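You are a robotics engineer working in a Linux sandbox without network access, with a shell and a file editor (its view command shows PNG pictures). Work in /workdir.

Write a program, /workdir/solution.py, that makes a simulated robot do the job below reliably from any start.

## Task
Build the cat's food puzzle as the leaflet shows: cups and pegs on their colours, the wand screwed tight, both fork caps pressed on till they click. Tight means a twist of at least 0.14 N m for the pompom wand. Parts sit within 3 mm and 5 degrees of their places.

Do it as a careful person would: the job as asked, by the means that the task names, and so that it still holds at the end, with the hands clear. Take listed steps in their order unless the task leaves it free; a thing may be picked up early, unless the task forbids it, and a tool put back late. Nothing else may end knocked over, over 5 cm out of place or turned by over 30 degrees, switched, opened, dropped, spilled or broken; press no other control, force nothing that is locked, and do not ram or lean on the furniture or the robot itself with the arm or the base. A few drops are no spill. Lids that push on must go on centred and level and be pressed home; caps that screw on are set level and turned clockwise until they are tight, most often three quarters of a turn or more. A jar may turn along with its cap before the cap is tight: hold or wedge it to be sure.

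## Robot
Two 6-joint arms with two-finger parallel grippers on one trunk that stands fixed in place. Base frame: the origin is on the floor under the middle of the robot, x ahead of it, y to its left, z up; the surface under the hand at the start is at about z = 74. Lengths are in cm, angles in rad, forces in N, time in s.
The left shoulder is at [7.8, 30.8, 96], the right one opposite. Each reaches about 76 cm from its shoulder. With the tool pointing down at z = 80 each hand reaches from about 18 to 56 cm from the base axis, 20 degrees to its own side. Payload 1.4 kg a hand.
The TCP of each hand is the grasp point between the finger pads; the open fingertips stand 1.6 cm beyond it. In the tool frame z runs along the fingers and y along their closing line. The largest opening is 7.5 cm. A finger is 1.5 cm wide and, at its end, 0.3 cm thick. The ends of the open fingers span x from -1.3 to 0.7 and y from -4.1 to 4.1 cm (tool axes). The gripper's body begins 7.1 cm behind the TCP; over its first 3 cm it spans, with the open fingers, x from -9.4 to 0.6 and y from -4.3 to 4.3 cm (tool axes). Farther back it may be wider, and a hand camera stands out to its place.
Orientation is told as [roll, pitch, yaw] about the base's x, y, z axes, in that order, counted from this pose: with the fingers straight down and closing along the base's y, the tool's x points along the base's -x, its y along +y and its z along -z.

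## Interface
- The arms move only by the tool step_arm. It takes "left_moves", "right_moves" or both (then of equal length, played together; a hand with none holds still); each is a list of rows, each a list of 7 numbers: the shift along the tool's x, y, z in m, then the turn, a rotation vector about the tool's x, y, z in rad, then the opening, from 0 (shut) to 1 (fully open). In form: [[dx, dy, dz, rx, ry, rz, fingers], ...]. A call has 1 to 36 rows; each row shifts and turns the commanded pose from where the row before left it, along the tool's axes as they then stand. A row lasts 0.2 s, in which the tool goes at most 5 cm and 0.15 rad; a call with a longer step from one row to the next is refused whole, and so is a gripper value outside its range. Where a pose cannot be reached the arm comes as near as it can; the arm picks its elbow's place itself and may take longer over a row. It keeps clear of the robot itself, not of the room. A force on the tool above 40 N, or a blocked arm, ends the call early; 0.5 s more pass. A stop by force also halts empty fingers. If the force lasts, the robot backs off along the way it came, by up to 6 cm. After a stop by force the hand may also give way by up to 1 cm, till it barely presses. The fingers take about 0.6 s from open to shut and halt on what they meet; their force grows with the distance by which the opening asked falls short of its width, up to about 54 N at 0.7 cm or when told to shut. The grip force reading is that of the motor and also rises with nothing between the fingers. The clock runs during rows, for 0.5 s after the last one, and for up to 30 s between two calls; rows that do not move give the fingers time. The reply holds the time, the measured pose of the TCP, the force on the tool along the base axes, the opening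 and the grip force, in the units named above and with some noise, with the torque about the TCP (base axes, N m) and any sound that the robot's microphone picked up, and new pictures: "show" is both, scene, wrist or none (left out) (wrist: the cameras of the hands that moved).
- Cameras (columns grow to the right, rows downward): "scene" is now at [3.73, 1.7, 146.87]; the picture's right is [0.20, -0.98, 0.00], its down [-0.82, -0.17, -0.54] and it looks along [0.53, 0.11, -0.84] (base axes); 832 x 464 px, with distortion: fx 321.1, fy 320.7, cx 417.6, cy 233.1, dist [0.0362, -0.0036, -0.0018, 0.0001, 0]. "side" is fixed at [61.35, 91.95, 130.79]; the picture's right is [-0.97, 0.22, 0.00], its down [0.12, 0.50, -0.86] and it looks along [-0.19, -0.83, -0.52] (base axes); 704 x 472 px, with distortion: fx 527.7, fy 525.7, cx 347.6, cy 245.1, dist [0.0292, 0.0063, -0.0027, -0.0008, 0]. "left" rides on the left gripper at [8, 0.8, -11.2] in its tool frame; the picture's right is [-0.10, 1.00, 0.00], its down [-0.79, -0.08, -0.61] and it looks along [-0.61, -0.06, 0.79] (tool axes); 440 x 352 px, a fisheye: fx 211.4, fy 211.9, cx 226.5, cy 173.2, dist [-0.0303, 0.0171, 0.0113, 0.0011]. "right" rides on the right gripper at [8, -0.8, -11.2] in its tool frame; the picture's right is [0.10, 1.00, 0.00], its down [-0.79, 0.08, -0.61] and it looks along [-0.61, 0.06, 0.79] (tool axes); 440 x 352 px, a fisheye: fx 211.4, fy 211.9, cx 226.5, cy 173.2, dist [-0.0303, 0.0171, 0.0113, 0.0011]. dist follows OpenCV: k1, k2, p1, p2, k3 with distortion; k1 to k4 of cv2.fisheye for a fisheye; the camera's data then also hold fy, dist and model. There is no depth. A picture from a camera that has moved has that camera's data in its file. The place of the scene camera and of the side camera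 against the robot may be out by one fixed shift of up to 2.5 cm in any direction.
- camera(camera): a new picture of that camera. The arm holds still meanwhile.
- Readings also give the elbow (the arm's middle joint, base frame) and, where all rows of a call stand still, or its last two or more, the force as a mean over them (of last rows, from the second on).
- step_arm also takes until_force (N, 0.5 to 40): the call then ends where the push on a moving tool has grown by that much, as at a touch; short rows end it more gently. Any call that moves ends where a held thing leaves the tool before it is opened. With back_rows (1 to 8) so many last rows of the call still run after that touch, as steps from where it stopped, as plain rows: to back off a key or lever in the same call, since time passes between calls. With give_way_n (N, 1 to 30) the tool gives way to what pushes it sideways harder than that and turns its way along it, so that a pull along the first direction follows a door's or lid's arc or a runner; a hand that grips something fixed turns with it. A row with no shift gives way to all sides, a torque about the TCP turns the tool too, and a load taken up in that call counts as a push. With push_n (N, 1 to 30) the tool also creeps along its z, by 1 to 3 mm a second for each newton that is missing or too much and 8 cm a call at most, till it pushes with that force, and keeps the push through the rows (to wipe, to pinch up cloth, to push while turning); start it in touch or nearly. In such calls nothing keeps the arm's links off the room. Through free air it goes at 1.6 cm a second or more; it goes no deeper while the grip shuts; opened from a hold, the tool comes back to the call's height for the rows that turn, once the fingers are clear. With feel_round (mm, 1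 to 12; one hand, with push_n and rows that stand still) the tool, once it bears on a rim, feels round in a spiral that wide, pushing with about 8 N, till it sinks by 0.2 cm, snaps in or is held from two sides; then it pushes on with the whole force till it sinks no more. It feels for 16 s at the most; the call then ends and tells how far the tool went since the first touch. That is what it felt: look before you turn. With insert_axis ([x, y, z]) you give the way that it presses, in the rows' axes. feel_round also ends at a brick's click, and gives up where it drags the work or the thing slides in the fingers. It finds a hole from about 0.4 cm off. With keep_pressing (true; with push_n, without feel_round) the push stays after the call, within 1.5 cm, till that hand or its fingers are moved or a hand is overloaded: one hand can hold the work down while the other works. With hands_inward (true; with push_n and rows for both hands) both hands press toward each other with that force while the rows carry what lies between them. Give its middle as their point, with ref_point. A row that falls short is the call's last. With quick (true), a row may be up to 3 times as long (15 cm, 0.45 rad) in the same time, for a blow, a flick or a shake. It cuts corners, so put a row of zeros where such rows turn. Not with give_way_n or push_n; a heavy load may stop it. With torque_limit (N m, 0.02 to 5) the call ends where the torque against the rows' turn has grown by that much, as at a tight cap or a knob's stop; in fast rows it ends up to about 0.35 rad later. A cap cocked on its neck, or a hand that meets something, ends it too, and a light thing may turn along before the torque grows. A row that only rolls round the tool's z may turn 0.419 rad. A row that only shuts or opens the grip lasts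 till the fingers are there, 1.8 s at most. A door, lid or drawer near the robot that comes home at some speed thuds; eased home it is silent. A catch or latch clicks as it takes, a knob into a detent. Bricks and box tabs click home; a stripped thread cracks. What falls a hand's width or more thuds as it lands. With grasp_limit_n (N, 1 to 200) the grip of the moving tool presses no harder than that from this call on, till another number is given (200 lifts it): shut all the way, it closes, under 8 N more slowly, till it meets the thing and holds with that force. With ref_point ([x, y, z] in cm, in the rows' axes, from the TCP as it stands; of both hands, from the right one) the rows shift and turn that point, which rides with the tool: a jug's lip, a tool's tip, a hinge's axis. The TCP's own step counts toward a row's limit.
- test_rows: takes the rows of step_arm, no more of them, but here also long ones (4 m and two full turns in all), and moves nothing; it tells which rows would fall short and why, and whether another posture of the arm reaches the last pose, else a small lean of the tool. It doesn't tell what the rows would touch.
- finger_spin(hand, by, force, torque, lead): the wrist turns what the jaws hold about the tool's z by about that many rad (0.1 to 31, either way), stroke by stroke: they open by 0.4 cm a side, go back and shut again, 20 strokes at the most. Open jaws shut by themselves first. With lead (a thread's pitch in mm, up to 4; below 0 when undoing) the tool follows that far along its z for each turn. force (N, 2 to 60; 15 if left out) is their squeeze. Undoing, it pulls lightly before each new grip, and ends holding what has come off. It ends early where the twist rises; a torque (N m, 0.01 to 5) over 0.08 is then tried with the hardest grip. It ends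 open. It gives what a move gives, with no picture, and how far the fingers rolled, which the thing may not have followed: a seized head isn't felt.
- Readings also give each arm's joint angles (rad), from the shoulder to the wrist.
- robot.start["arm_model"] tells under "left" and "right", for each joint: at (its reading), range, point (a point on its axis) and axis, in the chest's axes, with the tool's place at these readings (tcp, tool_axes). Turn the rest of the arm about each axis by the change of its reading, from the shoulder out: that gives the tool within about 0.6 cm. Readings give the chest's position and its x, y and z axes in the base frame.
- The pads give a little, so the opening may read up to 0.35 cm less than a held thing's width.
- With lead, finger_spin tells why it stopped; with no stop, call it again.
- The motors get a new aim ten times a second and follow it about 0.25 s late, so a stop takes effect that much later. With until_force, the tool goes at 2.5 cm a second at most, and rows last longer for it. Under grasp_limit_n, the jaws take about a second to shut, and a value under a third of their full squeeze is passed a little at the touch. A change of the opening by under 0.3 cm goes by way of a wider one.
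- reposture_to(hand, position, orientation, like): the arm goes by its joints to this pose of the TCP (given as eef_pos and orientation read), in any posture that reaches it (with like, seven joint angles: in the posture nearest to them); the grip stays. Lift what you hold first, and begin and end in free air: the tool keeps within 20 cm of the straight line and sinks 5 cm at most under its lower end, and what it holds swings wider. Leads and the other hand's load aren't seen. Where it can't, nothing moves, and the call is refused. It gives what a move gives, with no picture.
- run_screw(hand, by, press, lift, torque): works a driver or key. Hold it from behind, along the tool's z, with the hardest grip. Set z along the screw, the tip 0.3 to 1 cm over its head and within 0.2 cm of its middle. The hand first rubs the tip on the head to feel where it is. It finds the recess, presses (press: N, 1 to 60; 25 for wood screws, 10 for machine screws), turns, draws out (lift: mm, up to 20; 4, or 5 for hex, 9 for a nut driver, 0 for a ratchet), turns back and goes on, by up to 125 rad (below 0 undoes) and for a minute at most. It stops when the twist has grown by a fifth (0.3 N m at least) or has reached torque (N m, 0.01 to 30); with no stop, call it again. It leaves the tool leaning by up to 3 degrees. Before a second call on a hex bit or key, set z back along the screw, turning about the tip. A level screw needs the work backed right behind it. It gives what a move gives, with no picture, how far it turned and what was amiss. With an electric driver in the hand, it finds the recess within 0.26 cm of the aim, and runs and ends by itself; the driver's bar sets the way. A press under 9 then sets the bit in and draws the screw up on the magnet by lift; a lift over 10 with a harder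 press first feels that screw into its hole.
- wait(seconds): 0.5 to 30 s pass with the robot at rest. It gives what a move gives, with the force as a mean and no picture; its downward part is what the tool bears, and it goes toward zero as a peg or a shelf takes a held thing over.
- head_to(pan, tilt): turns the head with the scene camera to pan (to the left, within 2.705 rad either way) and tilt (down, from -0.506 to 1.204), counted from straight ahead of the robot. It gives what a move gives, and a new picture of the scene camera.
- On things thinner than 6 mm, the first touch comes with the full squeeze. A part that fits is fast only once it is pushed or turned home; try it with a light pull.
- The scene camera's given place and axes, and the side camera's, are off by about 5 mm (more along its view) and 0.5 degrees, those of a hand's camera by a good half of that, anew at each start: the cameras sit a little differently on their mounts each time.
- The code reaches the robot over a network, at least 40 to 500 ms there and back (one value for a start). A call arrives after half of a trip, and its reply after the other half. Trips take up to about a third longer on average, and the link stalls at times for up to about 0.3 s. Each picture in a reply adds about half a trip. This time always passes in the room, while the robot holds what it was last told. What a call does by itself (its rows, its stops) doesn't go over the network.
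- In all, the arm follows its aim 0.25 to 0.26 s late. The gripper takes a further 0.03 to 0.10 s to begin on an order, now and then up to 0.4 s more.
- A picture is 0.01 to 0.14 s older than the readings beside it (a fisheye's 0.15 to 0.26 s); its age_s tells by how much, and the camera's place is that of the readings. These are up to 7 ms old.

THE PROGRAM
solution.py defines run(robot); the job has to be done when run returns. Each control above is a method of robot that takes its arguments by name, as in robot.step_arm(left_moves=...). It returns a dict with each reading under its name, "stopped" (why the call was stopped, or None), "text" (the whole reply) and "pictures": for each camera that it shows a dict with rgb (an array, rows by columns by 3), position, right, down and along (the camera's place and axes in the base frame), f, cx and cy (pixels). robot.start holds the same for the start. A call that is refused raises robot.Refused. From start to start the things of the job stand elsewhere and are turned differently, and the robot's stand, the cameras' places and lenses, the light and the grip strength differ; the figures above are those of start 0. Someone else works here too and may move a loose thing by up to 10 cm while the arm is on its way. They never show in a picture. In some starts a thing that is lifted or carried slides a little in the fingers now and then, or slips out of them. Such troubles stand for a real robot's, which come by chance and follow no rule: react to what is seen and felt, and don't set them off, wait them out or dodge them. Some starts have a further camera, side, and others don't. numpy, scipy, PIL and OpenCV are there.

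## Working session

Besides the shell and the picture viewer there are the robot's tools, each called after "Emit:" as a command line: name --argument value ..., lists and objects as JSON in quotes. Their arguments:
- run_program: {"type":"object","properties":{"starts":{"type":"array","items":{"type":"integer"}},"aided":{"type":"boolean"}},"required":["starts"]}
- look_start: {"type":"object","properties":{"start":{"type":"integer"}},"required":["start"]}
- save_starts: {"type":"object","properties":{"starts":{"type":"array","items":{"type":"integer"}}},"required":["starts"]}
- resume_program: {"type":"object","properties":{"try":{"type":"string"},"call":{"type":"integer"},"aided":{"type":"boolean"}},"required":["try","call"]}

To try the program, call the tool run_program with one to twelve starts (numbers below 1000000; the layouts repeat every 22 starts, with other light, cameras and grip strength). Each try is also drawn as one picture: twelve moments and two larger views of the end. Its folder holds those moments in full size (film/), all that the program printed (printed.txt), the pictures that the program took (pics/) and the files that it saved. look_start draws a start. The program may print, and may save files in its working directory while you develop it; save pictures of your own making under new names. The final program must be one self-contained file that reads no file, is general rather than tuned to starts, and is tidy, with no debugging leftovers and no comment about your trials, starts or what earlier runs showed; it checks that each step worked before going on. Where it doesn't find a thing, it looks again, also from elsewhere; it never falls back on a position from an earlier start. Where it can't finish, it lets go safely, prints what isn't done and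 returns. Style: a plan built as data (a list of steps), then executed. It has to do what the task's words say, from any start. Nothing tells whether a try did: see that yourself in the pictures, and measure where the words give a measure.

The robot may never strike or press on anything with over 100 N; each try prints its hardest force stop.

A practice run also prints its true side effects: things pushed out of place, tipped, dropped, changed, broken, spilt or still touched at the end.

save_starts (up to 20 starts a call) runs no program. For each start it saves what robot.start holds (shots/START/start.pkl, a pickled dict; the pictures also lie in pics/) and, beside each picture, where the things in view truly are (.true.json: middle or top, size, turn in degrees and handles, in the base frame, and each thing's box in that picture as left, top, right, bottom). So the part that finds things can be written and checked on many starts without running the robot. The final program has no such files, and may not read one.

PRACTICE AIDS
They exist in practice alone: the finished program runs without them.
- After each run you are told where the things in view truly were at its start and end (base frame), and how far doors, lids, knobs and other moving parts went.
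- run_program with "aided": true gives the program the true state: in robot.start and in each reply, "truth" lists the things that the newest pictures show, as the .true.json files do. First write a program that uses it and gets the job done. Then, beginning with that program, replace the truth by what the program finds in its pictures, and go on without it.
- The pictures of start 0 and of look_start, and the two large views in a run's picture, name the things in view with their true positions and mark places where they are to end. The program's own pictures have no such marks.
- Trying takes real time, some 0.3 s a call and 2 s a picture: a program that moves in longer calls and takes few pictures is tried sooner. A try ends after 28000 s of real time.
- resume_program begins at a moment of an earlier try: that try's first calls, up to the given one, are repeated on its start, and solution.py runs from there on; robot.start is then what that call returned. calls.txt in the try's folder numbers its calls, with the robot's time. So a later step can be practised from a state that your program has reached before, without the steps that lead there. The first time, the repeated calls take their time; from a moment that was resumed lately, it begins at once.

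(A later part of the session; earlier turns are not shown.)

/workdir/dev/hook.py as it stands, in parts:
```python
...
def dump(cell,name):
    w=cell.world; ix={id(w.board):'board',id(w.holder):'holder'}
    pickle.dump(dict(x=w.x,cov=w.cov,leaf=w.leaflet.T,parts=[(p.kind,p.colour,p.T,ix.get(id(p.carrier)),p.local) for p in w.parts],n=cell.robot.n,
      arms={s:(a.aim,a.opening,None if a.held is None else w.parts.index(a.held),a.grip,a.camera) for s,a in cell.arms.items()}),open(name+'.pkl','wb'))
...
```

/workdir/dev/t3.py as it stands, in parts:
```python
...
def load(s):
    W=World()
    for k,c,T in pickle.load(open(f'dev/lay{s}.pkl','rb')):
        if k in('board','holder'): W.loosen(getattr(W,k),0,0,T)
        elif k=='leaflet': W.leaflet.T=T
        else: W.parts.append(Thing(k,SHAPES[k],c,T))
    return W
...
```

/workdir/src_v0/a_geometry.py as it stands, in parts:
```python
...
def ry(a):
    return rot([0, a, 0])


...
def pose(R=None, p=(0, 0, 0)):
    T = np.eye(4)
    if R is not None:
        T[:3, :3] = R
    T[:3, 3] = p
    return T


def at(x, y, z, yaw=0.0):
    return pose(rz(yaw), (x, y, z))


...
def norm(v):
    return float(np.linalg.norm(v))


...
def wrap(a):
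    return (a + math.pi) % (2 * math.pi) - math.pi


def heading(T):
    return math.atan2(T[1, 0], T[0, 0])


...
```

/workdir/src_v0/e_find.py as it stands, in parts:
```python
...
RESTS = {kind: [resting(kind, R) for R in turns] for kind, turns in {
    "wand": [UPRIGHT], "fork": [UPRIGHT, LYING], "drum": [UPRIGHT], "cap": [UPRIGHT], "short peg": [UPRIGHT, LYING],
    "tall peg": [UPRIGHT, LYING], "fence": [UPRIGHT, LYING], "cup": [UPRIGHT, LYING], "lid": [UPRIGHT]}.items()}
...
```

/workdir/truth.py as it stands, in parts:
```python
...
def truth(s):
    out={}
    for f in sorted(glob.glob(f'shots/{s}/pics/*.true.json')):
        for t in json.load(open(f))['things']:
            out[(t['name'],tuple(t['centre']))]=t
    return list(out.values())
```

View /workdir/start0/pics/000_scene.png

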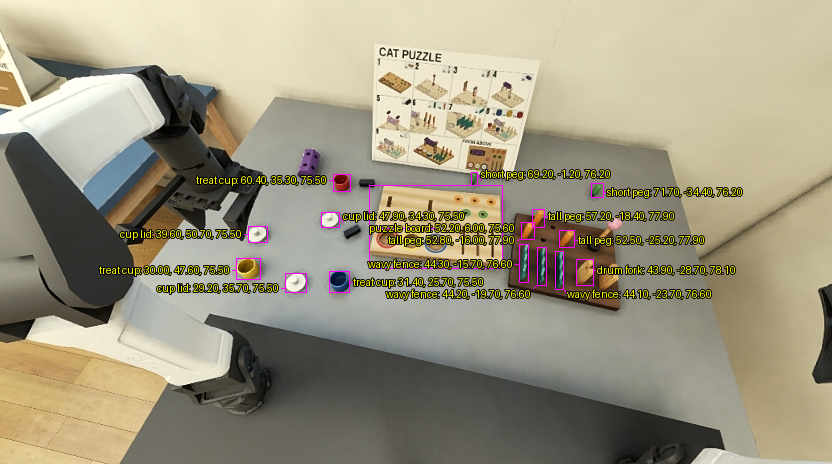

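View /workdir/v/a.png

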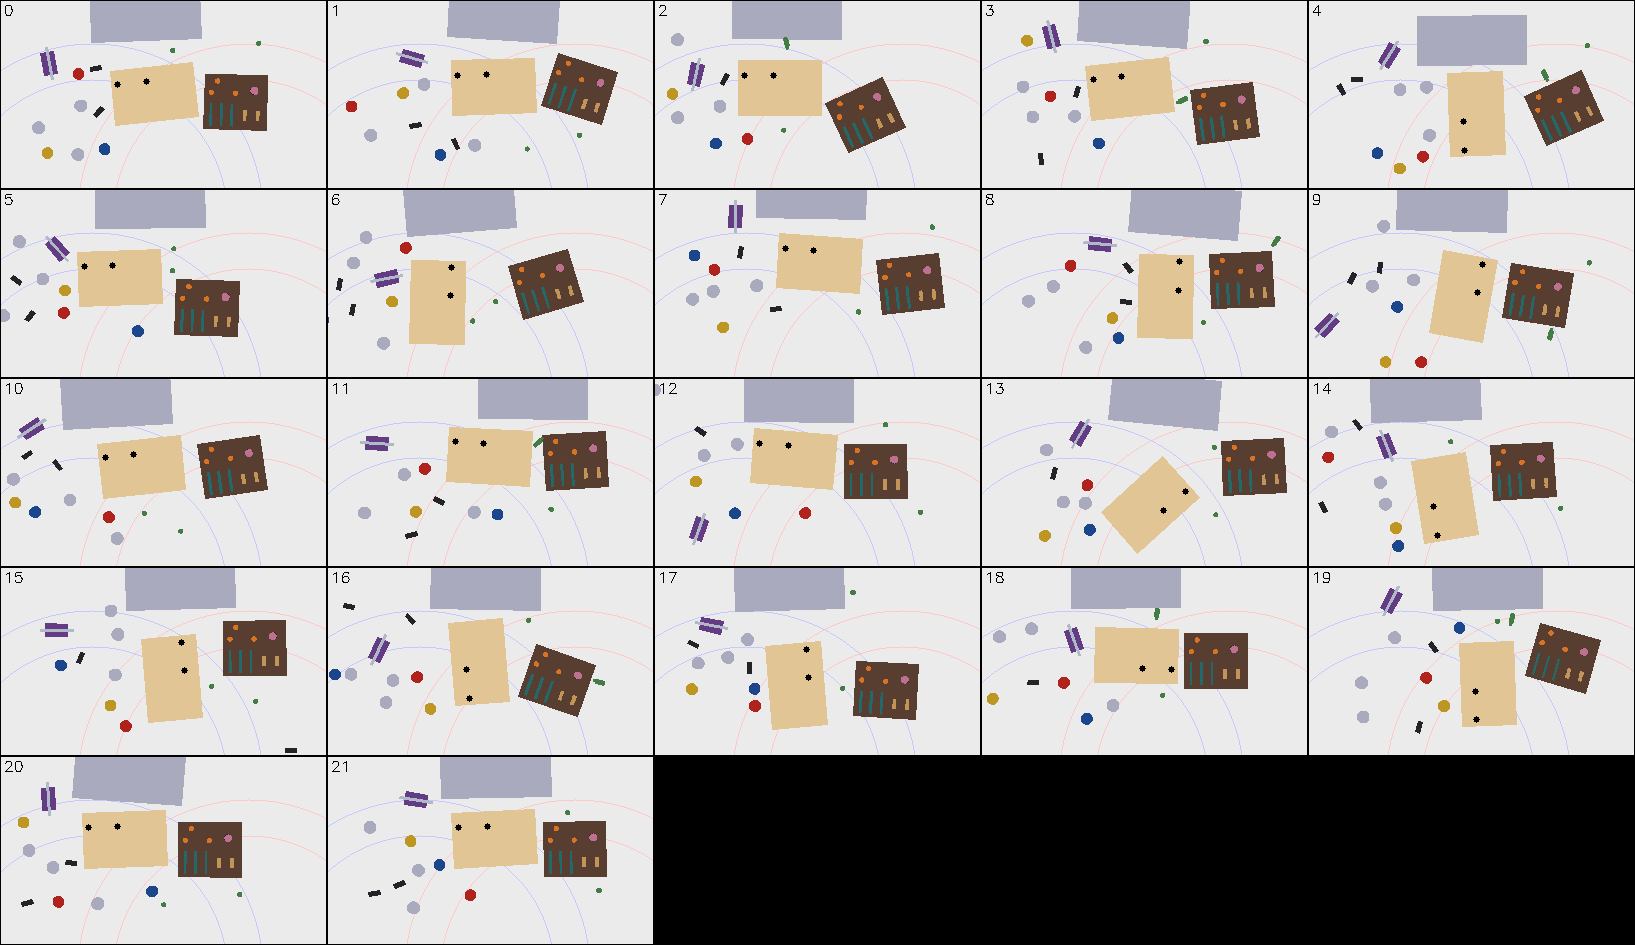

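```bash
cd /workdir && cat dev/x8.py; cat runs/021*/say.txt | cut -c1-220; ls runs | tail -20; cat dev/truth.py truth.py 2>/dev/null | head -30
```

```text
def run(robot):
    cell=Cell(Spy(robot)); dice=np.random.default_rng(1); log=[]
    try:
        for arm in cell.arms.values():
            s=SIDE[arm.side]; arm.move(*arm.way_up(arm.target(),98)[1:],still=1); cell.arms[arm.side].travel(arm.park)
        for arm in cell.arms.values():
            s=SIDE[arm.side]
            for T0 in (pose(tool_axes(-.5*s,.2),(40,12*s,94)),pose(tool_axes(-.6*s,.85),(52,2*s,95)),pose(tool_axes(.3*s,0),(30,38*s,93))):
                if arm.room(T0)<1: say('skip',arm.room(T0)); continue
                arm.travel(T0); log.append((arm.side,'go',joints(arm.side,arm.aim)[0],arm.q,arm.reply['time_s'],arm.reply[arm.side+'_force'])); q0=joints(arm.side,T0)[0]
                for k in range(22):
                    q=joints(arm.side,arm.aim)[0]; mode=['big','small','still','slow','small','big2'][k%6]
                    if mode in('big','big2','slow'): q=q0+dice.normal(size=6)*1.6*DEG
                    if mode=='small': q=q+dice.normal(size=6)*.6*DEG
                    arm.move(forward(arm.side,q)[0],pace=0.3 if mode=='slow' else 1.5,still=3 if mode in('still','big2') else 0)
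                    log.append((arm.side,mode,joints(arm.side,arm.aim)[0],arm.q,arm.reply['time_s'],arm.reply[arm.side+'_force']))
            arm.travel(arm.park)
    except Exception: say(traceback.format_exc())
    pickle.dump(log,open('log.pkl','wb'))
  #247 press t672 told-aim [-0.2 -0.4 -0.1]deg [0.3 1.9 4.3]mm dq [-0.2 -1.2  1.3 -0.5  0.  -0.4] F [0.5, -0.5, 3.5] Tq [0.01, 0.0, -0.01] w 0.02 40.8 
    tip [ 0.19 -0.6   2.43]
  #248 press t674 told-aim [-0.4 -0.6 -0.1]deg [0.4 1.7 6.3]mm dq [-0.1 -1.4  1.3 -0.7  0.  -0.3] F [1.7, -0.6, 7.9] Tq [0.01, 0.02, 0.0] w 0.02 41.0 
    tip [ 0.03 -0.02  1.47]
  #249 press t675 told-aim [-0.4 -0.6 -0.2]deg [0.7 1.4 8.9]mm dq [-0.1 -1.4  0.6 -0.1  0.  -0.3] F [0.0, -0.3, 8.9] Tq [0.02, 0.05, -0.05] w 0.02 41.3 
    tip [ 0.22 -0.32  0.96]
  #250 press t677 told-aim [-0.4 -1.0 -0.1]deg [1.9 1.0 11.1]mm dq [-0.1 -1.6  0.5 -0.1  0.1 -0.3] F [0.0, 0.4, 12.6] Tq [-0.01, 0.05, 0.02] w 0.02 40.9 
    tip [ 1.22 -0.27  0.21]
  #251 press t678 told-aim [-0.7 -1.3 -0.2]deg [3.1 1.0 13.4]mm dq [-0.2 -1.9  0.6 -0.2  0.1 -0.4] F [-0.6, 1.2, 14.5] Tq [0.03, 0.02, 0.01] w 0.02 40.8 
    tip [ 0.7  -0.01 -0.43]
  #252 press t680 told-aim [-0.8 -1.6 -0.2]deg [3.7 0.7 15.6]mm dq [-0.2 -2.1  0.6 -0.3  0.1 -0.4] F [-1.7, 0.5, 19.5] Tq [0.03, 0.06, 0.0] w 0.02 41.5 
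    tip [ 0.24 -0.32 -1.28]
  #253 press t681 told-aim [-0.9 -1.8 -0.2]deg [3.8 0.2 18.1]mm dq [-0.2 -2.4  0.8 -0.3  0.2 -0.4] F [-1.6, 2.2, 21.7] Tq [0.02, 0.06, 0.02] w 0.02 40.6 
    tip [-0.02 -0.44 -1.75]
  #254 press t682 told-aim [-0.9 -2.1 -0.2]deg [4.5 -0.2 20.5]mm dq [-0.1 -2.6  0.3  0.   0.3 -0.4] F [-2.4, 2.8, 22.6] Tq [0.01, 0.07, 0.0] w 0.02 41.1 
    tip [ 0.78 -0.15 -2.32]
  #255 press t684 told-aim [-0.9 -2.2 -0.2]deg [5.1 0.1 22.2]mm dq [-0.2 -2.8  0.2  0.1  0.4 -0.4] F [-2.3, 1.6, 25.4] Tq [0.06, 0.05, 0.02] w 0.02 40.6 
    tip [ 0.32  0.37 -3.68]
  #256 press t685 told-aim [-0.9 -2.7 -0.2]deg [6.7 0.1 23.4]mm dq [-0.2 -2.9  0.4 -0.3  0.7 -0.5] F [-2.6, 3.0, 26.6] Tq [0.03, 0.05, 0.0] w 0.02 40.9 
    tip [ 1.47 -0.29 -5.43]
  #257 press t687 told-aim [-1.0 -4.0 -0.1]deg [12.1 -0.7 24.4]mm dq [-0.3 -2.9  0.2 -1.3  1.3 -0.7] F [-1.0, 3.2, 26.9] Tq [0.08, 0.04, -0.01] w 0.02 40.9 
    tip [ 4.95 -0.95 -7.31]
  #258 press t688 told-aim [-1.2 -4.8 -0.1]deg [16.3 -1.9 24.8]mm dq [-0.3 -2.8  0.  -1.9  1.6 -0.9] F [-2.2, 3.5, 28.1] Tq [0.06, -0.02, -0.01] w 0.02 41.2 
    tip [ 5.23 -0.9  -9.85]
  #259 press t690 told-aim [-1.5 -5.9 -0.1]deg [20.0 -3.2 27.2]mm dq [-0.2 -3.2  0.2 -2.8  1.9 -0.9] F [-1.3, 3.2, 30.5] Tq [0.05, 0.03, 0.04] w 0.02 41.4 
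    tip [  5.08  -1.05 -10.35]
  #260 press t691 told-aim [-1.7 -6.8 -0.1]deg [23.8 -4.3 29.7]mm dq [-0.3 -3.3  0.1 -3.5  2.3 -1. ] F [-2.2, 2.6, 33.8] Tq [0.06, -0.03, -0.02] w 0.02 41.3 
    tip [  5.01  -0.81 -10.81]
time_s: 691.4
left_eef_pos: [48.67, 0.57, 83.78]
left_orientation: [-0.037, -0.359, -0.164]
left_force: [-2.2, 2.6, 33.8]
left_mean force: [-1.88, 3.51, 33.29]
left_wrist_torque: [0.06, -0.03, -0.02]
left_grip_width: 0.02
left_finger_force: 41.3
left_joint angles: [0.607, 0.902, 0.0, 1.089, 0.808, 1.688, 0.417]
left_elbow: [24.77, 17.04, 112.57]
right_eef_pos: [24.3, -50.78, 99.33]
right_orientation: [0.019, -0.079, -0.726]
right_force: [-0.6, 0.1, -0.2]
right_mean force: [0.04, 0.2, 0.12]
right_wrist_torque: [0.03, -0.01, -0.03]
right_grip_width: 2.64
right_finger_force: 0.0
right_joint angles: [-0.846, 0.115, 0.0, 1.639, 1.311, 1.543, -0.119]
right_elbow: [9.1, -33.81, 122.34]
left joints allow a turn about the tool's z of: [2.618, -1.571]
chest position: [-0.05, -0.01, 96.0]
chest axes: [[1.0, 0.0, 0.0006], [0.0, 1.0, -0.0001], [-0.0006, 0.0001, 1.0]]
head pan, tilt: [0.15, 0.949]
   final [ 0.67 43.  ] [0.2 0.8 0.2]deg [2.0 -0.2 -9.5]mm
7.528270875302965
  #267 shut t706 told-aim [-0.0 -0.0 -0.4]deg [-0.6 2.3 3.3]mm dq [-0.2 -0.6  0.4  0.2 -0.1 -0.7] F [-2.7, 0.8, 3.4] Tq [-0.07, -0.14, -0.03] w 1.73 53.6 
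  #268 drag t708 told-aim [-1.2 -6.8 -5.2]deg [28.3 -3.1 2.9]mm dq [-0.2 -0.3 -0.1 -6.4 -0.  -5.4] F [9.2, -3.1, -0.2] Tq [0.46, 0.07, -0.82] w 1.76 53.1 
    board [-1.8 -6.4 2.4]deg [4.3 2.2 0.9]mm
  #269 drag t710 told-aim [-1.8 -10.0 -4.2]deg [41.7 -7.4 3.1]mm dq [ -0.2  -0.2   0.2 -10.3   0.4  -4.6] F [8.9, -1.9, -0.1] Tq [0.03, -0.27, -0.72] w 1.85 52.8 
    board [-3.3 -9.3 10.5]deg [-1.9 4.7 4.3]mm
  #270 drag t712 told-aim [-1.5 -10.6 -3.3]deg [44.9 -7.3 3.5]mm dq [ -0.2  -0.2  -0.2 -10.4   1.2  -3.8] F [12.2, -1.5, 0.0] Tq [0.27, -0.15, -0.68] w 1.83 52.6 
    board [-3.7 -9.8 17.3]deg [-20.2 13.5 6.4]mm
  #271 drag t713 told-aim [-2.0 -11.0 -1.8]deg [46.4 -8.6 4.3]mm dq [ -0.4  -0.3  -0.  -10.9   1.4  -2.5] F [10.9, -1.9, 0.5] Tq [0.22, -0.06, -0.42] w 1.83 52.5 
    board [-4.8 -10.0 24.0]deg [-39.8 20.9 9.9]mm
  #272 drag t715 told-aim [-2.1 -11.6 -0.5]deg [49.1 -9.0 5.1]mm dq [ -0.5  -0.4  -0.  -11.4   1.8  -1.3] F [12.2, -2.9, 0.3] Tq [0.29, -0.02, -0.21] w 1.81 52.9 
    board [-5.5 -10.3 29.5]deg [-58.1 29.7 12.9]mm
  #273 drag t716 told-aim [-2.1 -12.5 0.7]deg [53.2 -10.8 5.7]mm dq [ -0.2  -0.3  -0.3 -11.8   2.7  -0.1] F [13.1, -3.1, -4.2] Tq [0.21, -0.05, -0.15] w 1.8 53.2 
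    board [-6.1 -11.1 33.1]deg [-75.9 36.1 15.3]mm
  #274 drag t718 told-aim [-2.5 -12.7 2.3]deg [54.3 -11.7 6.2]mm dq [ -0.4  -0.5  -0.3 -12.    2.6   1.4] F [11.8, -2.4, -5.3] Tq [0.2, -0.14, 0.07] w 1.8 53.1 
    board [-6.6 -11.3 34.5]deg [-86.5 39.9 16.9]mm
by hand [37.76  8.43 75.84] -157.034166205241
seen [37.86  8.32 74.  ] -157.13510992112788 [(364, 402), (48, 55)]
007_start8
007_start9
008_start9
009_start9
010_start9
011_start9
012_start9
013_start9
014_start9
015_start9
016_start9
017_start9
018_start0
018_start22
018_start9
019_start9
020_start9
021_start9
022_start9
023_start9
import json,glob
def truth(s):
    out={}
    for f in sorted(glob.glob(f'shots/{s}/pics/*.true.json')):
        for t in json.load(open(f))['things']:
            out[(t['name'],tuple(t['centre']))]=t
    return list(out.values())
```

```bash
cd /workdir && cat runs/009*/say.txt | cut -c1-200 | head -70; cat runs/012*/say.txt | cut -c1-200 | head -40
```

```text
PICK wand right tilt 30 [ 48.94 -32.42  85.8 ] room 16.4
  #25 pre t149 told-aim [0.1 0.2 0.1]deg [0.3 0.4 0.4]mm F [-1.8, 0.1, -0.7] Tq [0.0, 0.01, -0.01] w 4.61 0.1 
   part [ 0.73 88.  ] [0.0 0.0 0.0]deg [-0.6 0.8 0.0]mm err [-0.5 0.2 0.3]deg [-3.2 -0.1 -43.2]mm [(78, 117), (91, 106)]
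  #26 pre t151 told-aim [0.1 -0.1 0.1]deg [0.2 -0.0 1.4]mm F [-0.3, 0.0, 1.1] Tq [-0.01, 0.03, -0.01] w 4.61 0.1 
   part [  0.7 101. ] [0.0 0.0 0.0]deg [-0.4 -0.1 0.0]mm err [0.0 0.2 -0.1]deg [-0.4 -0.8 0.1]mm [(57, 90), (91, 110)]
  #27 shut t154 told-aim [0.1 -0.1 0.1]deg [0.1 0.4 0.4]mm F [0.3, -0.4, 0.7] Tq [0.03, 0.06, -0.01] w 2.63 31.5 
   held [ 0.78 90.  ] [-0.4 0.5 0.0]deg [0.2 -0.9 0.3]mm score 0.68 [(55, 88), (89, 105)]
  #28 up t156 told-aim [0.1 0.1 0.1]deg [-0.0 0.4 -1.0]mm F [-0.4, -0.1, -1.4] Tq [-0.04, 0.02, -0.01] w 2.63 31.2 
   held [ 0.67 77.  ] [-0.1 -0.2 0.0]deg [1.0 0.1 -0.9]mm score 0.61 [(76, 116), (95, 108)]
PLACE cost 0.3 [44.86  4.22 86.65] room 8.1
  #29 hover t164 told-aim [-0.1 0.1 0.3]deg [-1.3 -0.0 1.1]mm F [0.7, -0.5, -0.1] Tq [0.02, 0.02, -0.01] w 2.63 31.6 
   held [ 0.56 64.  ] [0.0 -0.0 0.0]deg [0.1 0.3 0.1]mm score 0.56 [(441, 444), (7, 9)]
   err [0.2 0.1 -0.6]deg [1.3 -0.5 -18.8]mm
  #30 hover t166 told-aim [0.6 -0.6 0.3]deg [1.5 3.0 3.9]mm F [1.1, 2.0, 4.3] Tq [-0.06, 0.06, -0.02] w 2.63 31.7 
   held [ 0.52 60.  ] [0.1 0.1 0.0]deg [-0.1 0.2 0.1]mm score 0.48 [(448, 454), (0, 0)]
   err [-0.8 0.7 -0.1]deg [-4.7 -4.8 -2.8]mm
  #31 hover t168 told-aim [1.6 -1.5 0.4]deg [4.2 6.1 6.6]mm F [-0.7, -0.1, 3.4] Tq [0.03, 0.0, -0.01] w 2.63 31.0 
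   held [ 0.53 62.  ] [-0.1 0.2 0.0]deg [-0.2 -0.1 0.0]mm score 0.50 [(448, 455), (0, 0)]
   err [-1.0 0.7 -0.1]deg [-4.5 -4.6 -2.8]mm
  #32 hover t169 told-aim [2.5 -2.1 0.5]deg [7.1 8.9 9.1]mm F [0.5, 0.5, 4.9] Tq [-0.03, 0.02, -0.01] w 2.63 31.6 
   held [ 0.53 62.  ] [-0.0 0.1 0.0]deg [-0.1 -0.0 -0.0]mm score 0.49 [(451, 457), (0, 0)]
   err [-0.9 0.6 -0.1]deg [-4.3 -4.5 -2.8]mm
  #33 hover t171 told-aim [3.3 -2.6 0.3]deg [9.1 12.4 11.9]mm F [-0.5, -0.6, 4.7] Tq [0.06, -0.04, 0.04] w 2.63 30.7 
   held [ 0.53 62.  ] [-0.0 0.1 0.0]deg [-0.0 -0.0 -0.0]mm score 0.50 [(450, 458), (0, 0)]
   err [-0.8 0.6 0.2]deg [-4.3 -4.4 -2.8]mm
  #34 down t172 told-aim [0.0 0.0 0.0]deg [0.0 0.0 0.0]mm F [-1.1, -0.6, -0.1] Tq [0.03, -0.03, 0.0] w 2.63 31.1 STOP stopped in row 2 (right hand): the force on the tool changed by as much as was ask
     z 1.94
  #35 still t173 told-aim [-0.1 0.1 0.0]deg [-0.1 -0.2 -0.2]mm F [0.2, -0.1, 0.4] Tq [0.05, 0.0, 0.02] w 2.63 31.4 
     z 1.92
   held [ 0.53 62.  ] [-0.2 0.2 0.0]deg [-0.4 -0.3 -0.1]mm score 0.49 [(437, 442), (0, 0)]
   off seat [0.9 -0.6 -0.2]deg [4.7 5.1 18.7]mm | by reading [1.0 -0.5 -0.2]deg [4.3 5.8 19.1]mm
[-70, -60, -50, -40, -30, -20, -10, 0, 10, 20, 30, 40, 50, 60, 70]
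  #37 turn t178 told-aim [-0.1 -0.7 -0.3]deg [2.6 0.3 1.9]mm F [-0.7, -2.1, 1.8] Tq [0.01, -0.02, -0.03] w 2.63 31.5 
     z 1.95
   held [ 0.67 79.  ] [-0.1 0.2 0.0]deg [-0.3 -0.1 0.2]mm score 0.63 [(385, 395), (105, 105)]
   off seat [0.6 -1.6 -50.4]deg [11.1 -0.8 19.2]mm | by reading [0.7 -1.6 -50.4]deg [11.2 0.1 19.6]mm
   now -50
  #39 open t181 told-aim [-0.8 -0.1 -0.3]deg [0.0 -1.7 -1.2]mm F [-0.8, -0.2, 0.2] Tq [0.03, 0.02, 0.03] w 4.62 0.1 
   stands [0.03 4.  ] [1.3 -0.2 -0.0]deg [0.1 -0.0 -2.0]mm [(510, 559), (0, 0)]
  #41 shut t189 told-aim [-0.4 0.4 -0.2]deg [-0.7 -1.7 -1.8]mm F [-2.0, -1.6, -0.3] Tq [0.04, 0.02, 0.0] w 0.01 8.5 
  #42 turn t194 told-aim [-0.5 0.4 0.1]deg [-0.8 -1.9 -2.2]mm F [1.5, 1.5, 1.5] Tq [0.0, -0.01, -0.07] w 0.01 8.7 
     z -0.37
   held [0.06 6.  ] [-0.1 -0.2 0.0]deg [0.6 -0.3 0.1]mm score 0.04 [(391, 414), (109, 109)]
   off seat [-0.1 -2.3 -99.7]deg [0.9 -6.8 -4.9]mm | by reading [0.1 -2.3 -99.7]deg [1.5 -5.9 -4.0]mm
   now -50
  #44 open t197 told-aim [-0.6 0.4 0.0]deg [-0.7 -1.8 -2.3]mm F [-0.2, -0.3, -0.2] Tq [0.01, 0.01, 0.03] w 4.58 0.0 
   stands [0.04 5.  ] [0.9 -1.2 0.0]deg [0.2 -0.2 -2.3]mm [(511, 556), (0, 0)]
  #46 shut t205 told-aim [-0.6 0.4 0.1]deg [-1.6 -1.2 -1.9]mm F [-0.3, -0.2, -1.0] Tq [0.01, 0.01, 0.03] w 0.02 16.2 
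  #47 turn t210 told-aim [-0.3 0.3 0.3]deg [-0.3 -1.4 -1.5]mm F [-0.5, -0.6, 0.9] Tq [0.02, 0.02, 0.04] w 0.02 17.2 
     z -0.34
   held [0.03 3.  ] [-0.1 0.0 -0.0]deg [-0.1 -0.2 -0.0]mm score 0.02 [(386, 405), (109, 109)]
   off seat [-1.0 -2.6 -99.8]deg [1.4 -6.7 -3.9]mm | by reading [-0.9 -2.6 -99.7]deg [1.5 -5.5 -3.5]mm
   now -50
  #49 open t213 told-aim [-0.3 0.4 -0.0]deg [-0.4 -1.7 -1.8]mm F [-0.9, -2.3, -0.1] Tq [0.01, 0.03, 0.01] w 4.58 0.1 
   stands [0.04 6.  ] [1.2 -0.6 0.0]deg [0.1 0.0 -1.4]mm [(498, 544), (0, 0)]
  #51 shut t221 told-aim [-0.5 0.6 -0.1]deg [-1.8 -1.5 -2.4]mm F [0.5, 1.0, 0.5] Tq [-0.03, -0.01, 0.01] w 0.01 14.8 
  #52 turn t226 told-aim [-0.3 0.4 0.2]deg [-1.0 -1.4 -0.7]mm F [-0.8, -1.3, -0.3] Tq [0.04, 0.0, -0.02] w 0.01 14.6 
     z -0.13
   held [0.02 2.  ] [-0.1 0.0 0.0]deg [-0.0 -0.4 0.0]mm score 0.02 [(394, 414), (108, 108)]
   off seat [-0.6 -2.4 -99.7]deg [0.7 -7.3 -1.9]mm | by reading [-0.5 -2.4 -99.7]deg [0.9 -6.4 -1.4]mm
   now -50
  #54 open t229 told-aim [-0.6 0.4 0.0]deg [-1.5 -2.1 -2.1]mm F [0.6, -0.1, 0.0] Tq [0.0, -0.01, 0.02] w 4.58 0.0 
   stands [0.03 4.  ] [1.8 1.5 0.0]deg [0.5 0.1 -0.9]mm [(507, 551), (0, 0)]
  #56 shut t237 told-aim [-0.4 0.3 -0.2]deg [-1.3 -1.7 -2.2]mm F [-0.6, -0.2, -1.5] Tq [-0.02, 0.02, 0.02] w 0.0 11.9 
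  #57 turn t242 told-aim [-0.3 0.3 0.3]deg [-0.3 -2.0 -1.2]mm F [-0.6, -1.2, -1.2] Tq [0.02, 0.0, 0.03] w 0.0 11.0 
     z -0.15
   held [0.01 1.  ] [-0.0 -0.0 0.0]deg [0.1 -0.1 0.0]mm score 0.01 [(388, 412), (107, 107)]
   off seat [2.0 -1.2 -99.5]deg [2.1 -7.0 -2.0]mm | by reading [2.2 -1.1 -99.5]deg [2.3 -5.9 -1.4]mm
   now -50
  #59 open t245 told-aim [-0.5 0.5 -0.0]deg [-1.0 -2.5 -2.8]mm F [1.5, 1.1, 0.0] Tq [-0.02, 0.0, -0.01] w 4.61 0.1 
PICK fork right tilt 44 [ 38.92 -31.93  80.  ] room 4.4
  #112 pre t384 told-aim [0.2 -0.3 -1.1]deg [-8.5 0.5 -0.9]mm dq [-0.4 -2.   3.3 -2.2 -0.3  1. ] F [-0.3, 0.6, 0.3] Tq [-0.01, -0.05, 0.0] w 5.03 0.1 
   part [ 0.37 25.  ] [0.0 0.0 -0.0]deg [-1.3 0.2 0.0]mm err [-0.5 0.2 1.3]deg [7.1 -1.2 -43.6]mm [(61, 148), (105, 167)]
  #113 pre t387 told-aim [0.4 0.0 -1.1]deg [-9.0 0.8 -0.0]mm dq [-0.4 -1.8  3.2 -2.  -0.4  1. ] F [-0.5, -0.1, 0.2] Tq [-0.02, 0.0, -0.03] w 5.03 0.1 
   part [ 0.48 38.  ] [0.0 0.0 0.0]deg [-0.4 -0.1 0.0]mm err [-0.1 -0.6 0.0]deg [1.4 0.5 -0.1]mm [(2, 24), (89, 152)]
  #114 pre t388 told-aim [0.4 0.1 -1.2]deg [-8.5 0.5 -1.0]mm dq [-0.4 -1.5  3.1 -2.1 -0.5  1.1] F [-0.1, -0.6, 0.3] Tq [0.02, -0.03, -0.01] w 5.03 0.1 
   part [ 0.44 32.  ] [0.0 0.0 0.0]deg [0.5 -0.1 0.0]mm err [0.1 -0.1 0.2]deg [-0.2 0.9 1.2]mm [(4, 28), (87, 149)]
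  #115 shut t391 told-aim [0.4 0.2 -1.0]deg [-8.1 0.9 -0.8]mm dq [-0.4 -1.4  2.9 -1.8 -0.5  0.9] F [-0.6, -0.2, -0.6] Tq [-0.03, 0.0, -0.02] w 3.54 31.7 
   held [ 0.26 11.  ] [0.4 -0.2 -0.0]deg [0.2 0.4 0.2]mm score 0.18 [(2, 36), (93, 161)]
  #116 up t393 told-aim [0.4 -0.0 -1.0]deg [-8.4 0.9 -1.5]mm dq [-0.4 -1.6  3.1 -2.1 -0.5  0.9] F [2.4, 0.1, -0.6] Tq [-0.01, 0.0, 0.02] w 3.54 31.6 
   held [ 0.45 40.  ] [-0.3 0.1 0.0]deg [-0.3 -1.3 0.3]mm score 0.38 [(22, 72), (102, 166)]
PLACE cost 0.6 [58.55 -3.76 80.63] room 4.8
  #119 hover t412 told-aim [0.2 -0.1 -0.9]deg [-2.9 -2.2 2.6]mm dq [ 0.1 -1.   1.4 -0.2  0.5  1. ] F [-0.9, 0.3, 1.8] Tq [-0.01, 0.02, 0.01] w 3.54 31.4 
   held [ 0.81 71.  ] [-0.1 -0.3 0.1]deg [0.6 -0.1 0.1]mm score 0.80 [(190, 190), (38, 42)]
   err [0.1 0.5 0.9]deg [1.5 4.0 -21.0]mm
  #120 hover t414 told-aim [0.5 -0.2 -1.2]deg [-3.0 -2.4 2.0]mm dq [ 0.  -1.2  1.8 -0.5  0.6  1.3] F [-1.1, -1.2, -1.0] Tq [0.03, 0.0, 0.01] w 3.54 31.4 
   held [ 0.65 57.  ] [-0.1 0.2 0.1]deg [-0.4 0.0 -0.6]mm score 0.65 [(161, 162), (40, 44)]
   err [-0.1 -0.1 0.2]deg [0.6 0.4 1.5]mm
  #121 hover t416 told-aim [0.7 -0.3 -1.3]deg [-2.0 -2.6 1.9]mm dq [-0.1 -1.1  1.6 -0.4  0.6  1.5] F [-0.5, -1.1, -0.8] Tq [0.02, -0.02, 0.01] w 3.54 30.9 
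   held [ 0.62 55.  ] [-0.0 -0.1 0.0]deg [0.1 -0.0 -0.1]mm score 0.60 [(175, 176), (39, 43)]
   err [-0.2 0.2 0.1]deg [-0.9 -0.4 -0.2]mm
  #122 hover t418 told-aim [0.4 -0.2 -1.1]deg [-1.7 -2.7 2.5]mm dq [-0.  -1.   1.3 -0.1  0.5  1.1] F [-1.8, -1.4, 0.3] Tq [0.0, -0.03, -0.01] w 3.54 31.8 
   held [ 0.63 57.  ] [-0.0 -0.1 0.0]deg [0.1 -0.0 -0.0]mm score 0.61 [(167, 167), (38, 42)]
   err [0.3 0.0 -0.2]deg [-0.4 0.5 -0.5]mm
  #123 hover t420 told-aim [0.1 0.1 -0.8]deg [-3.1 -2.6 0.6]mm dq [ 0.1 -1.   1.6 -0.2  0.6  0.9] F [0.0, 1.0, -0.5] Tq [-0.01, 0.0, 0.03] w 3.54 31.3 
   held [ 0.82 74.  ] [0.0 0.3 0.0]deg [-0.6 0.1 -0.2]mm score 0.77 [(157, 158), (40, 44)]
   err [0.4 -0.6 -0.2]deg [2.0 1.2 2.6]mm
  #124 aside t421 told-aim [0.0 -0.1 -1.0]deg [-1.9 -3.1 0.1]mm dq [-0.  -0.7  1.3 -0.3  0.6  0.8] F [1.6, 1.2, 0.8] Tq [-0.01, -0.01, 0.02] w 3.54 31.0 
     off [-0.2 0.5 0.3]deg [-3.9 1.5 11.7]mm
  #125 feel t424 told-aim [0.0 0.0 0.0]deg [0.0 0.0 0.0]mm dq [-0.  -0.  -0.1  0.1  0.  -0. ] F [-0.4, 0.4, 4.4] Tq [0.05, 0.08, -0.02] w 3.54 31.2 STOP stopped in row 3 (right hand): it sank and bear
     off [-1.1 -1.0 -0.3]deg [2.3 -0.3 -3.3]mm
  #126 still t426 told-aim [0.0 0.0 0.0]deg [0.0 0.0 -0.1]mm dq [-0.  -0.  -0.1  0.1  0.   0.1] F [-1.1, -0.5, 3.2] Tq [0.06, 0.09, 0.01] w 3.54 31.3 
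     off [-1.1 -1.0 -0.3]deg [2.3 -0.3 -3.4]mm
   held [ 0.78 46.  ] [0.2 0.1 0.1]deg [-0.3 0.2 0.1]mm score 0.77 [(167, 170), (40, 44)]
   off seat [-1.1 -0.9 -0.2]deg [1.7 -0.3 -2.6]mm | by reading [-0.9 -0.9 -0.3]deg [1.9 -0.2 -3.3]mm
  #128 open t428 told-aim [0.2 -0.0 -0.1]deg [-1.1 -0.5 -2.7]mm dq [-0.  -0.1  0.7 -0.6  0.   0.2] F [1.1, 0.2, 0.6] Tq [-0.01, 0.03, -0.03] w 5.04 0.0 
   final [ 0.61 58.  ] [-0.6 0.2 0.0]deg [0.0 0.1 -1.3]mm
PICK fork right tilt 37 [ 39.99 -26.94  79.6 ] room 8.1
  #131 pre t442 told-aim [0.3 0.1 0.1]deg [-0.2 -0.8 -2.5]mm dq [-0.3  0.4  0.2 -0.6 -0.6 -0.1] F [-0.6, -0.2, -0.6] Tq [0.01, 0.01, 0.02] w 2.62 0.1 
   part [ 0.91 67.  ] [0.0 0.0 -0.2]deg [-0.1 -1.3 0.0]mm err [-0.3 -0.2 -0.5]deg [-0.5 -1.9 -45.9]mm [(60, 124), (56, 164)]
```

```bash
cd /workdir && cat > dev/fixlay.py <<'EOF'
exec(open('/workdir/dev/base2.py').read())
from truth import truth
for s in range(22):
    L=pickle.load(open(f'dev/lay{s}.pkl','rb')); tr=truth(s); out=[]; line=[]
    pegs=[t for t in tr if t['name']=='short peg']; lids=[t for t in tr if t['name']=='cup lid']
    for k,c,T in L:
        if k=='short peg' or k=='lid': continue
        if k=='cap' and T[0,3]<22: print(s,'bad cap',T[:3,3]); T=at(55,58,74,0.3)
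        out.append((k,c,T))
    for t in lids: out.append(('lid','white',at(*t['centre'][:2],74)))
    for t in pegs:
        x,y,z=t['centre']
        if z>75.6: T=at(x,y,74)
        else:
            old=min([T for k,c,T in L if k=='short peg'],key=lambda T:norm(T[:2,3]-(x,y))); T=at(x,y,0,heading(old@pose(ry(-math.pi/2))))@RESTS['short peg'][1]
        out.append(('short peg','green',T)); line.append('%s(%.0f,%.0f d%.1f)'%('up' if z>75.6 else 'LY',x,y,min(math.hypot(x-6,y-30),math.hypot(x-6,y+30))))
    dr=[T for k,c,T in out if k=='drum'][0]
    print(s,len(out),len(lids),line,'drum d%.1f rel %.0f'%(math.hypot(dr[0,3]-6,dr[1,3]-30),math.degrees(wrap(2*(heading(dr)-math.atan2(dr[1,3]-30,dr[0,3]-6)))/2)),'lid',np.round(max(math.hypot(t['centre'][0]-6,t['centre'][1]-30) for t in lids),1))
    pickle.dump(out,open(f'dev/true{s}.pkl','wb'))
EOF
python3 dev/fixlay.py
```

```text
0 23 3 ['up(69,-1 d69.5)', 'up(72,-34 d65.8)'] drum d60.3 rel -6 lid 42.1
1 23 3 ['up(36,-32 d30.5)', 'up(31,-12 d31.1)'] drum d60.0 rel 72 lid 50.0
2 23 3 ['up(38,16 d35.5)', 'up(70,14 d66.4)'] drum d57.1 rel -32 lid 71.9
3 23 3 ['up(72,-21 d67.0)', 'LY(50,-12 d47.7)'] drum d68.8 rel 8 lid 52.8
4 23 3 ['up(71,-42 d66.3)', 'LY(60,-26 d53.6)'] drum d61.2 rel -36 lid 50.0
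5 23 3 ['up(57,-1 d58.8)', 'up(66,-1 d66.2)'] drum d60.8 rel 29 lid 68.0
6 23 3 ['up(45,0 d48.9)', 'up(38,10 d37.8)'] drum d49.5 rel 88 lid 66.9
7 23 3 ['up(41,-13 d38.9)', 'up(74,-42 d69.1)'] drum d71.9 rel -4 lid 45.3
8 23 3 ['up(37,-20 d32.6)', 'up(67,-47 d63.5)'] drum d62.0 rel -86 lid 45.6
9 23 3 ['LY(33,-28 d26.7)', 'up(60,-43 d55.4)'] drum d41.0 rel -87 lid 68.4
10 23 3 ['up(36,10 d36.5)', 'up(30,-4 d35.0)'] drum d67.0 rel -78 lid 52.9
11 23 3 ['LY(64,-16 d59.9)', 'up(38,-21 d33.6)'] drum d59.4 rel 72 lid 45.7
12 bad cap [20.942 73.599 74.   ]
12 23 3 ['up(70,-24 d64.8)', 'up(37,-37 d31.6)'] drum d30.2 rel -56 lid 57.1
13 23 3 ['up(62,-24 d56.2)', 'up(36,-25 d30.2)'] drum d61.0 rel -28 lid 55.6
14 23 3 ['up(39,-32 d32.8)', 'up(64,11 d61.2)'] drum d56.5 rel 16 lid 67.0
15 bad cap [ 17.681 -46.609  74.   ]
15 23 3 ['up(37,-33 d30.9)', 'up(43,-16 d39.2)'] drum d59.5 rel 76 lid 66.0
16 23 3 ['up(68,-12 d64.4)', 'LY(44,-40 d39.7)'] drum d52.8 rel -42 lid 48.7
17 23 3 ['up(79,-11 d75.0)', 'up(42,-7 d42.4)'] drum d61.2 rel 67 lid 54.6
18 23 3 ['up(39,-4 d41.9)', 'up(69,-2 d69.0)'] drum d54.2 rel 19 lid 62.4
19 23 3 ['up(68,-7 d65.7)', 'up(67,-12 d63.4)'] drum d69.3 rel -31 lid 54.9
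20 23 3 ['up(35,-27 d29.6)', 'up(31,2 d37.5)'] drum d68.0 rel -12 lid 52.0
21 23 3 ['up(36,-39 d31.9)', 'up(67,-27 d60.8)'] drum d65.5 rel 80 lid 58.5
```

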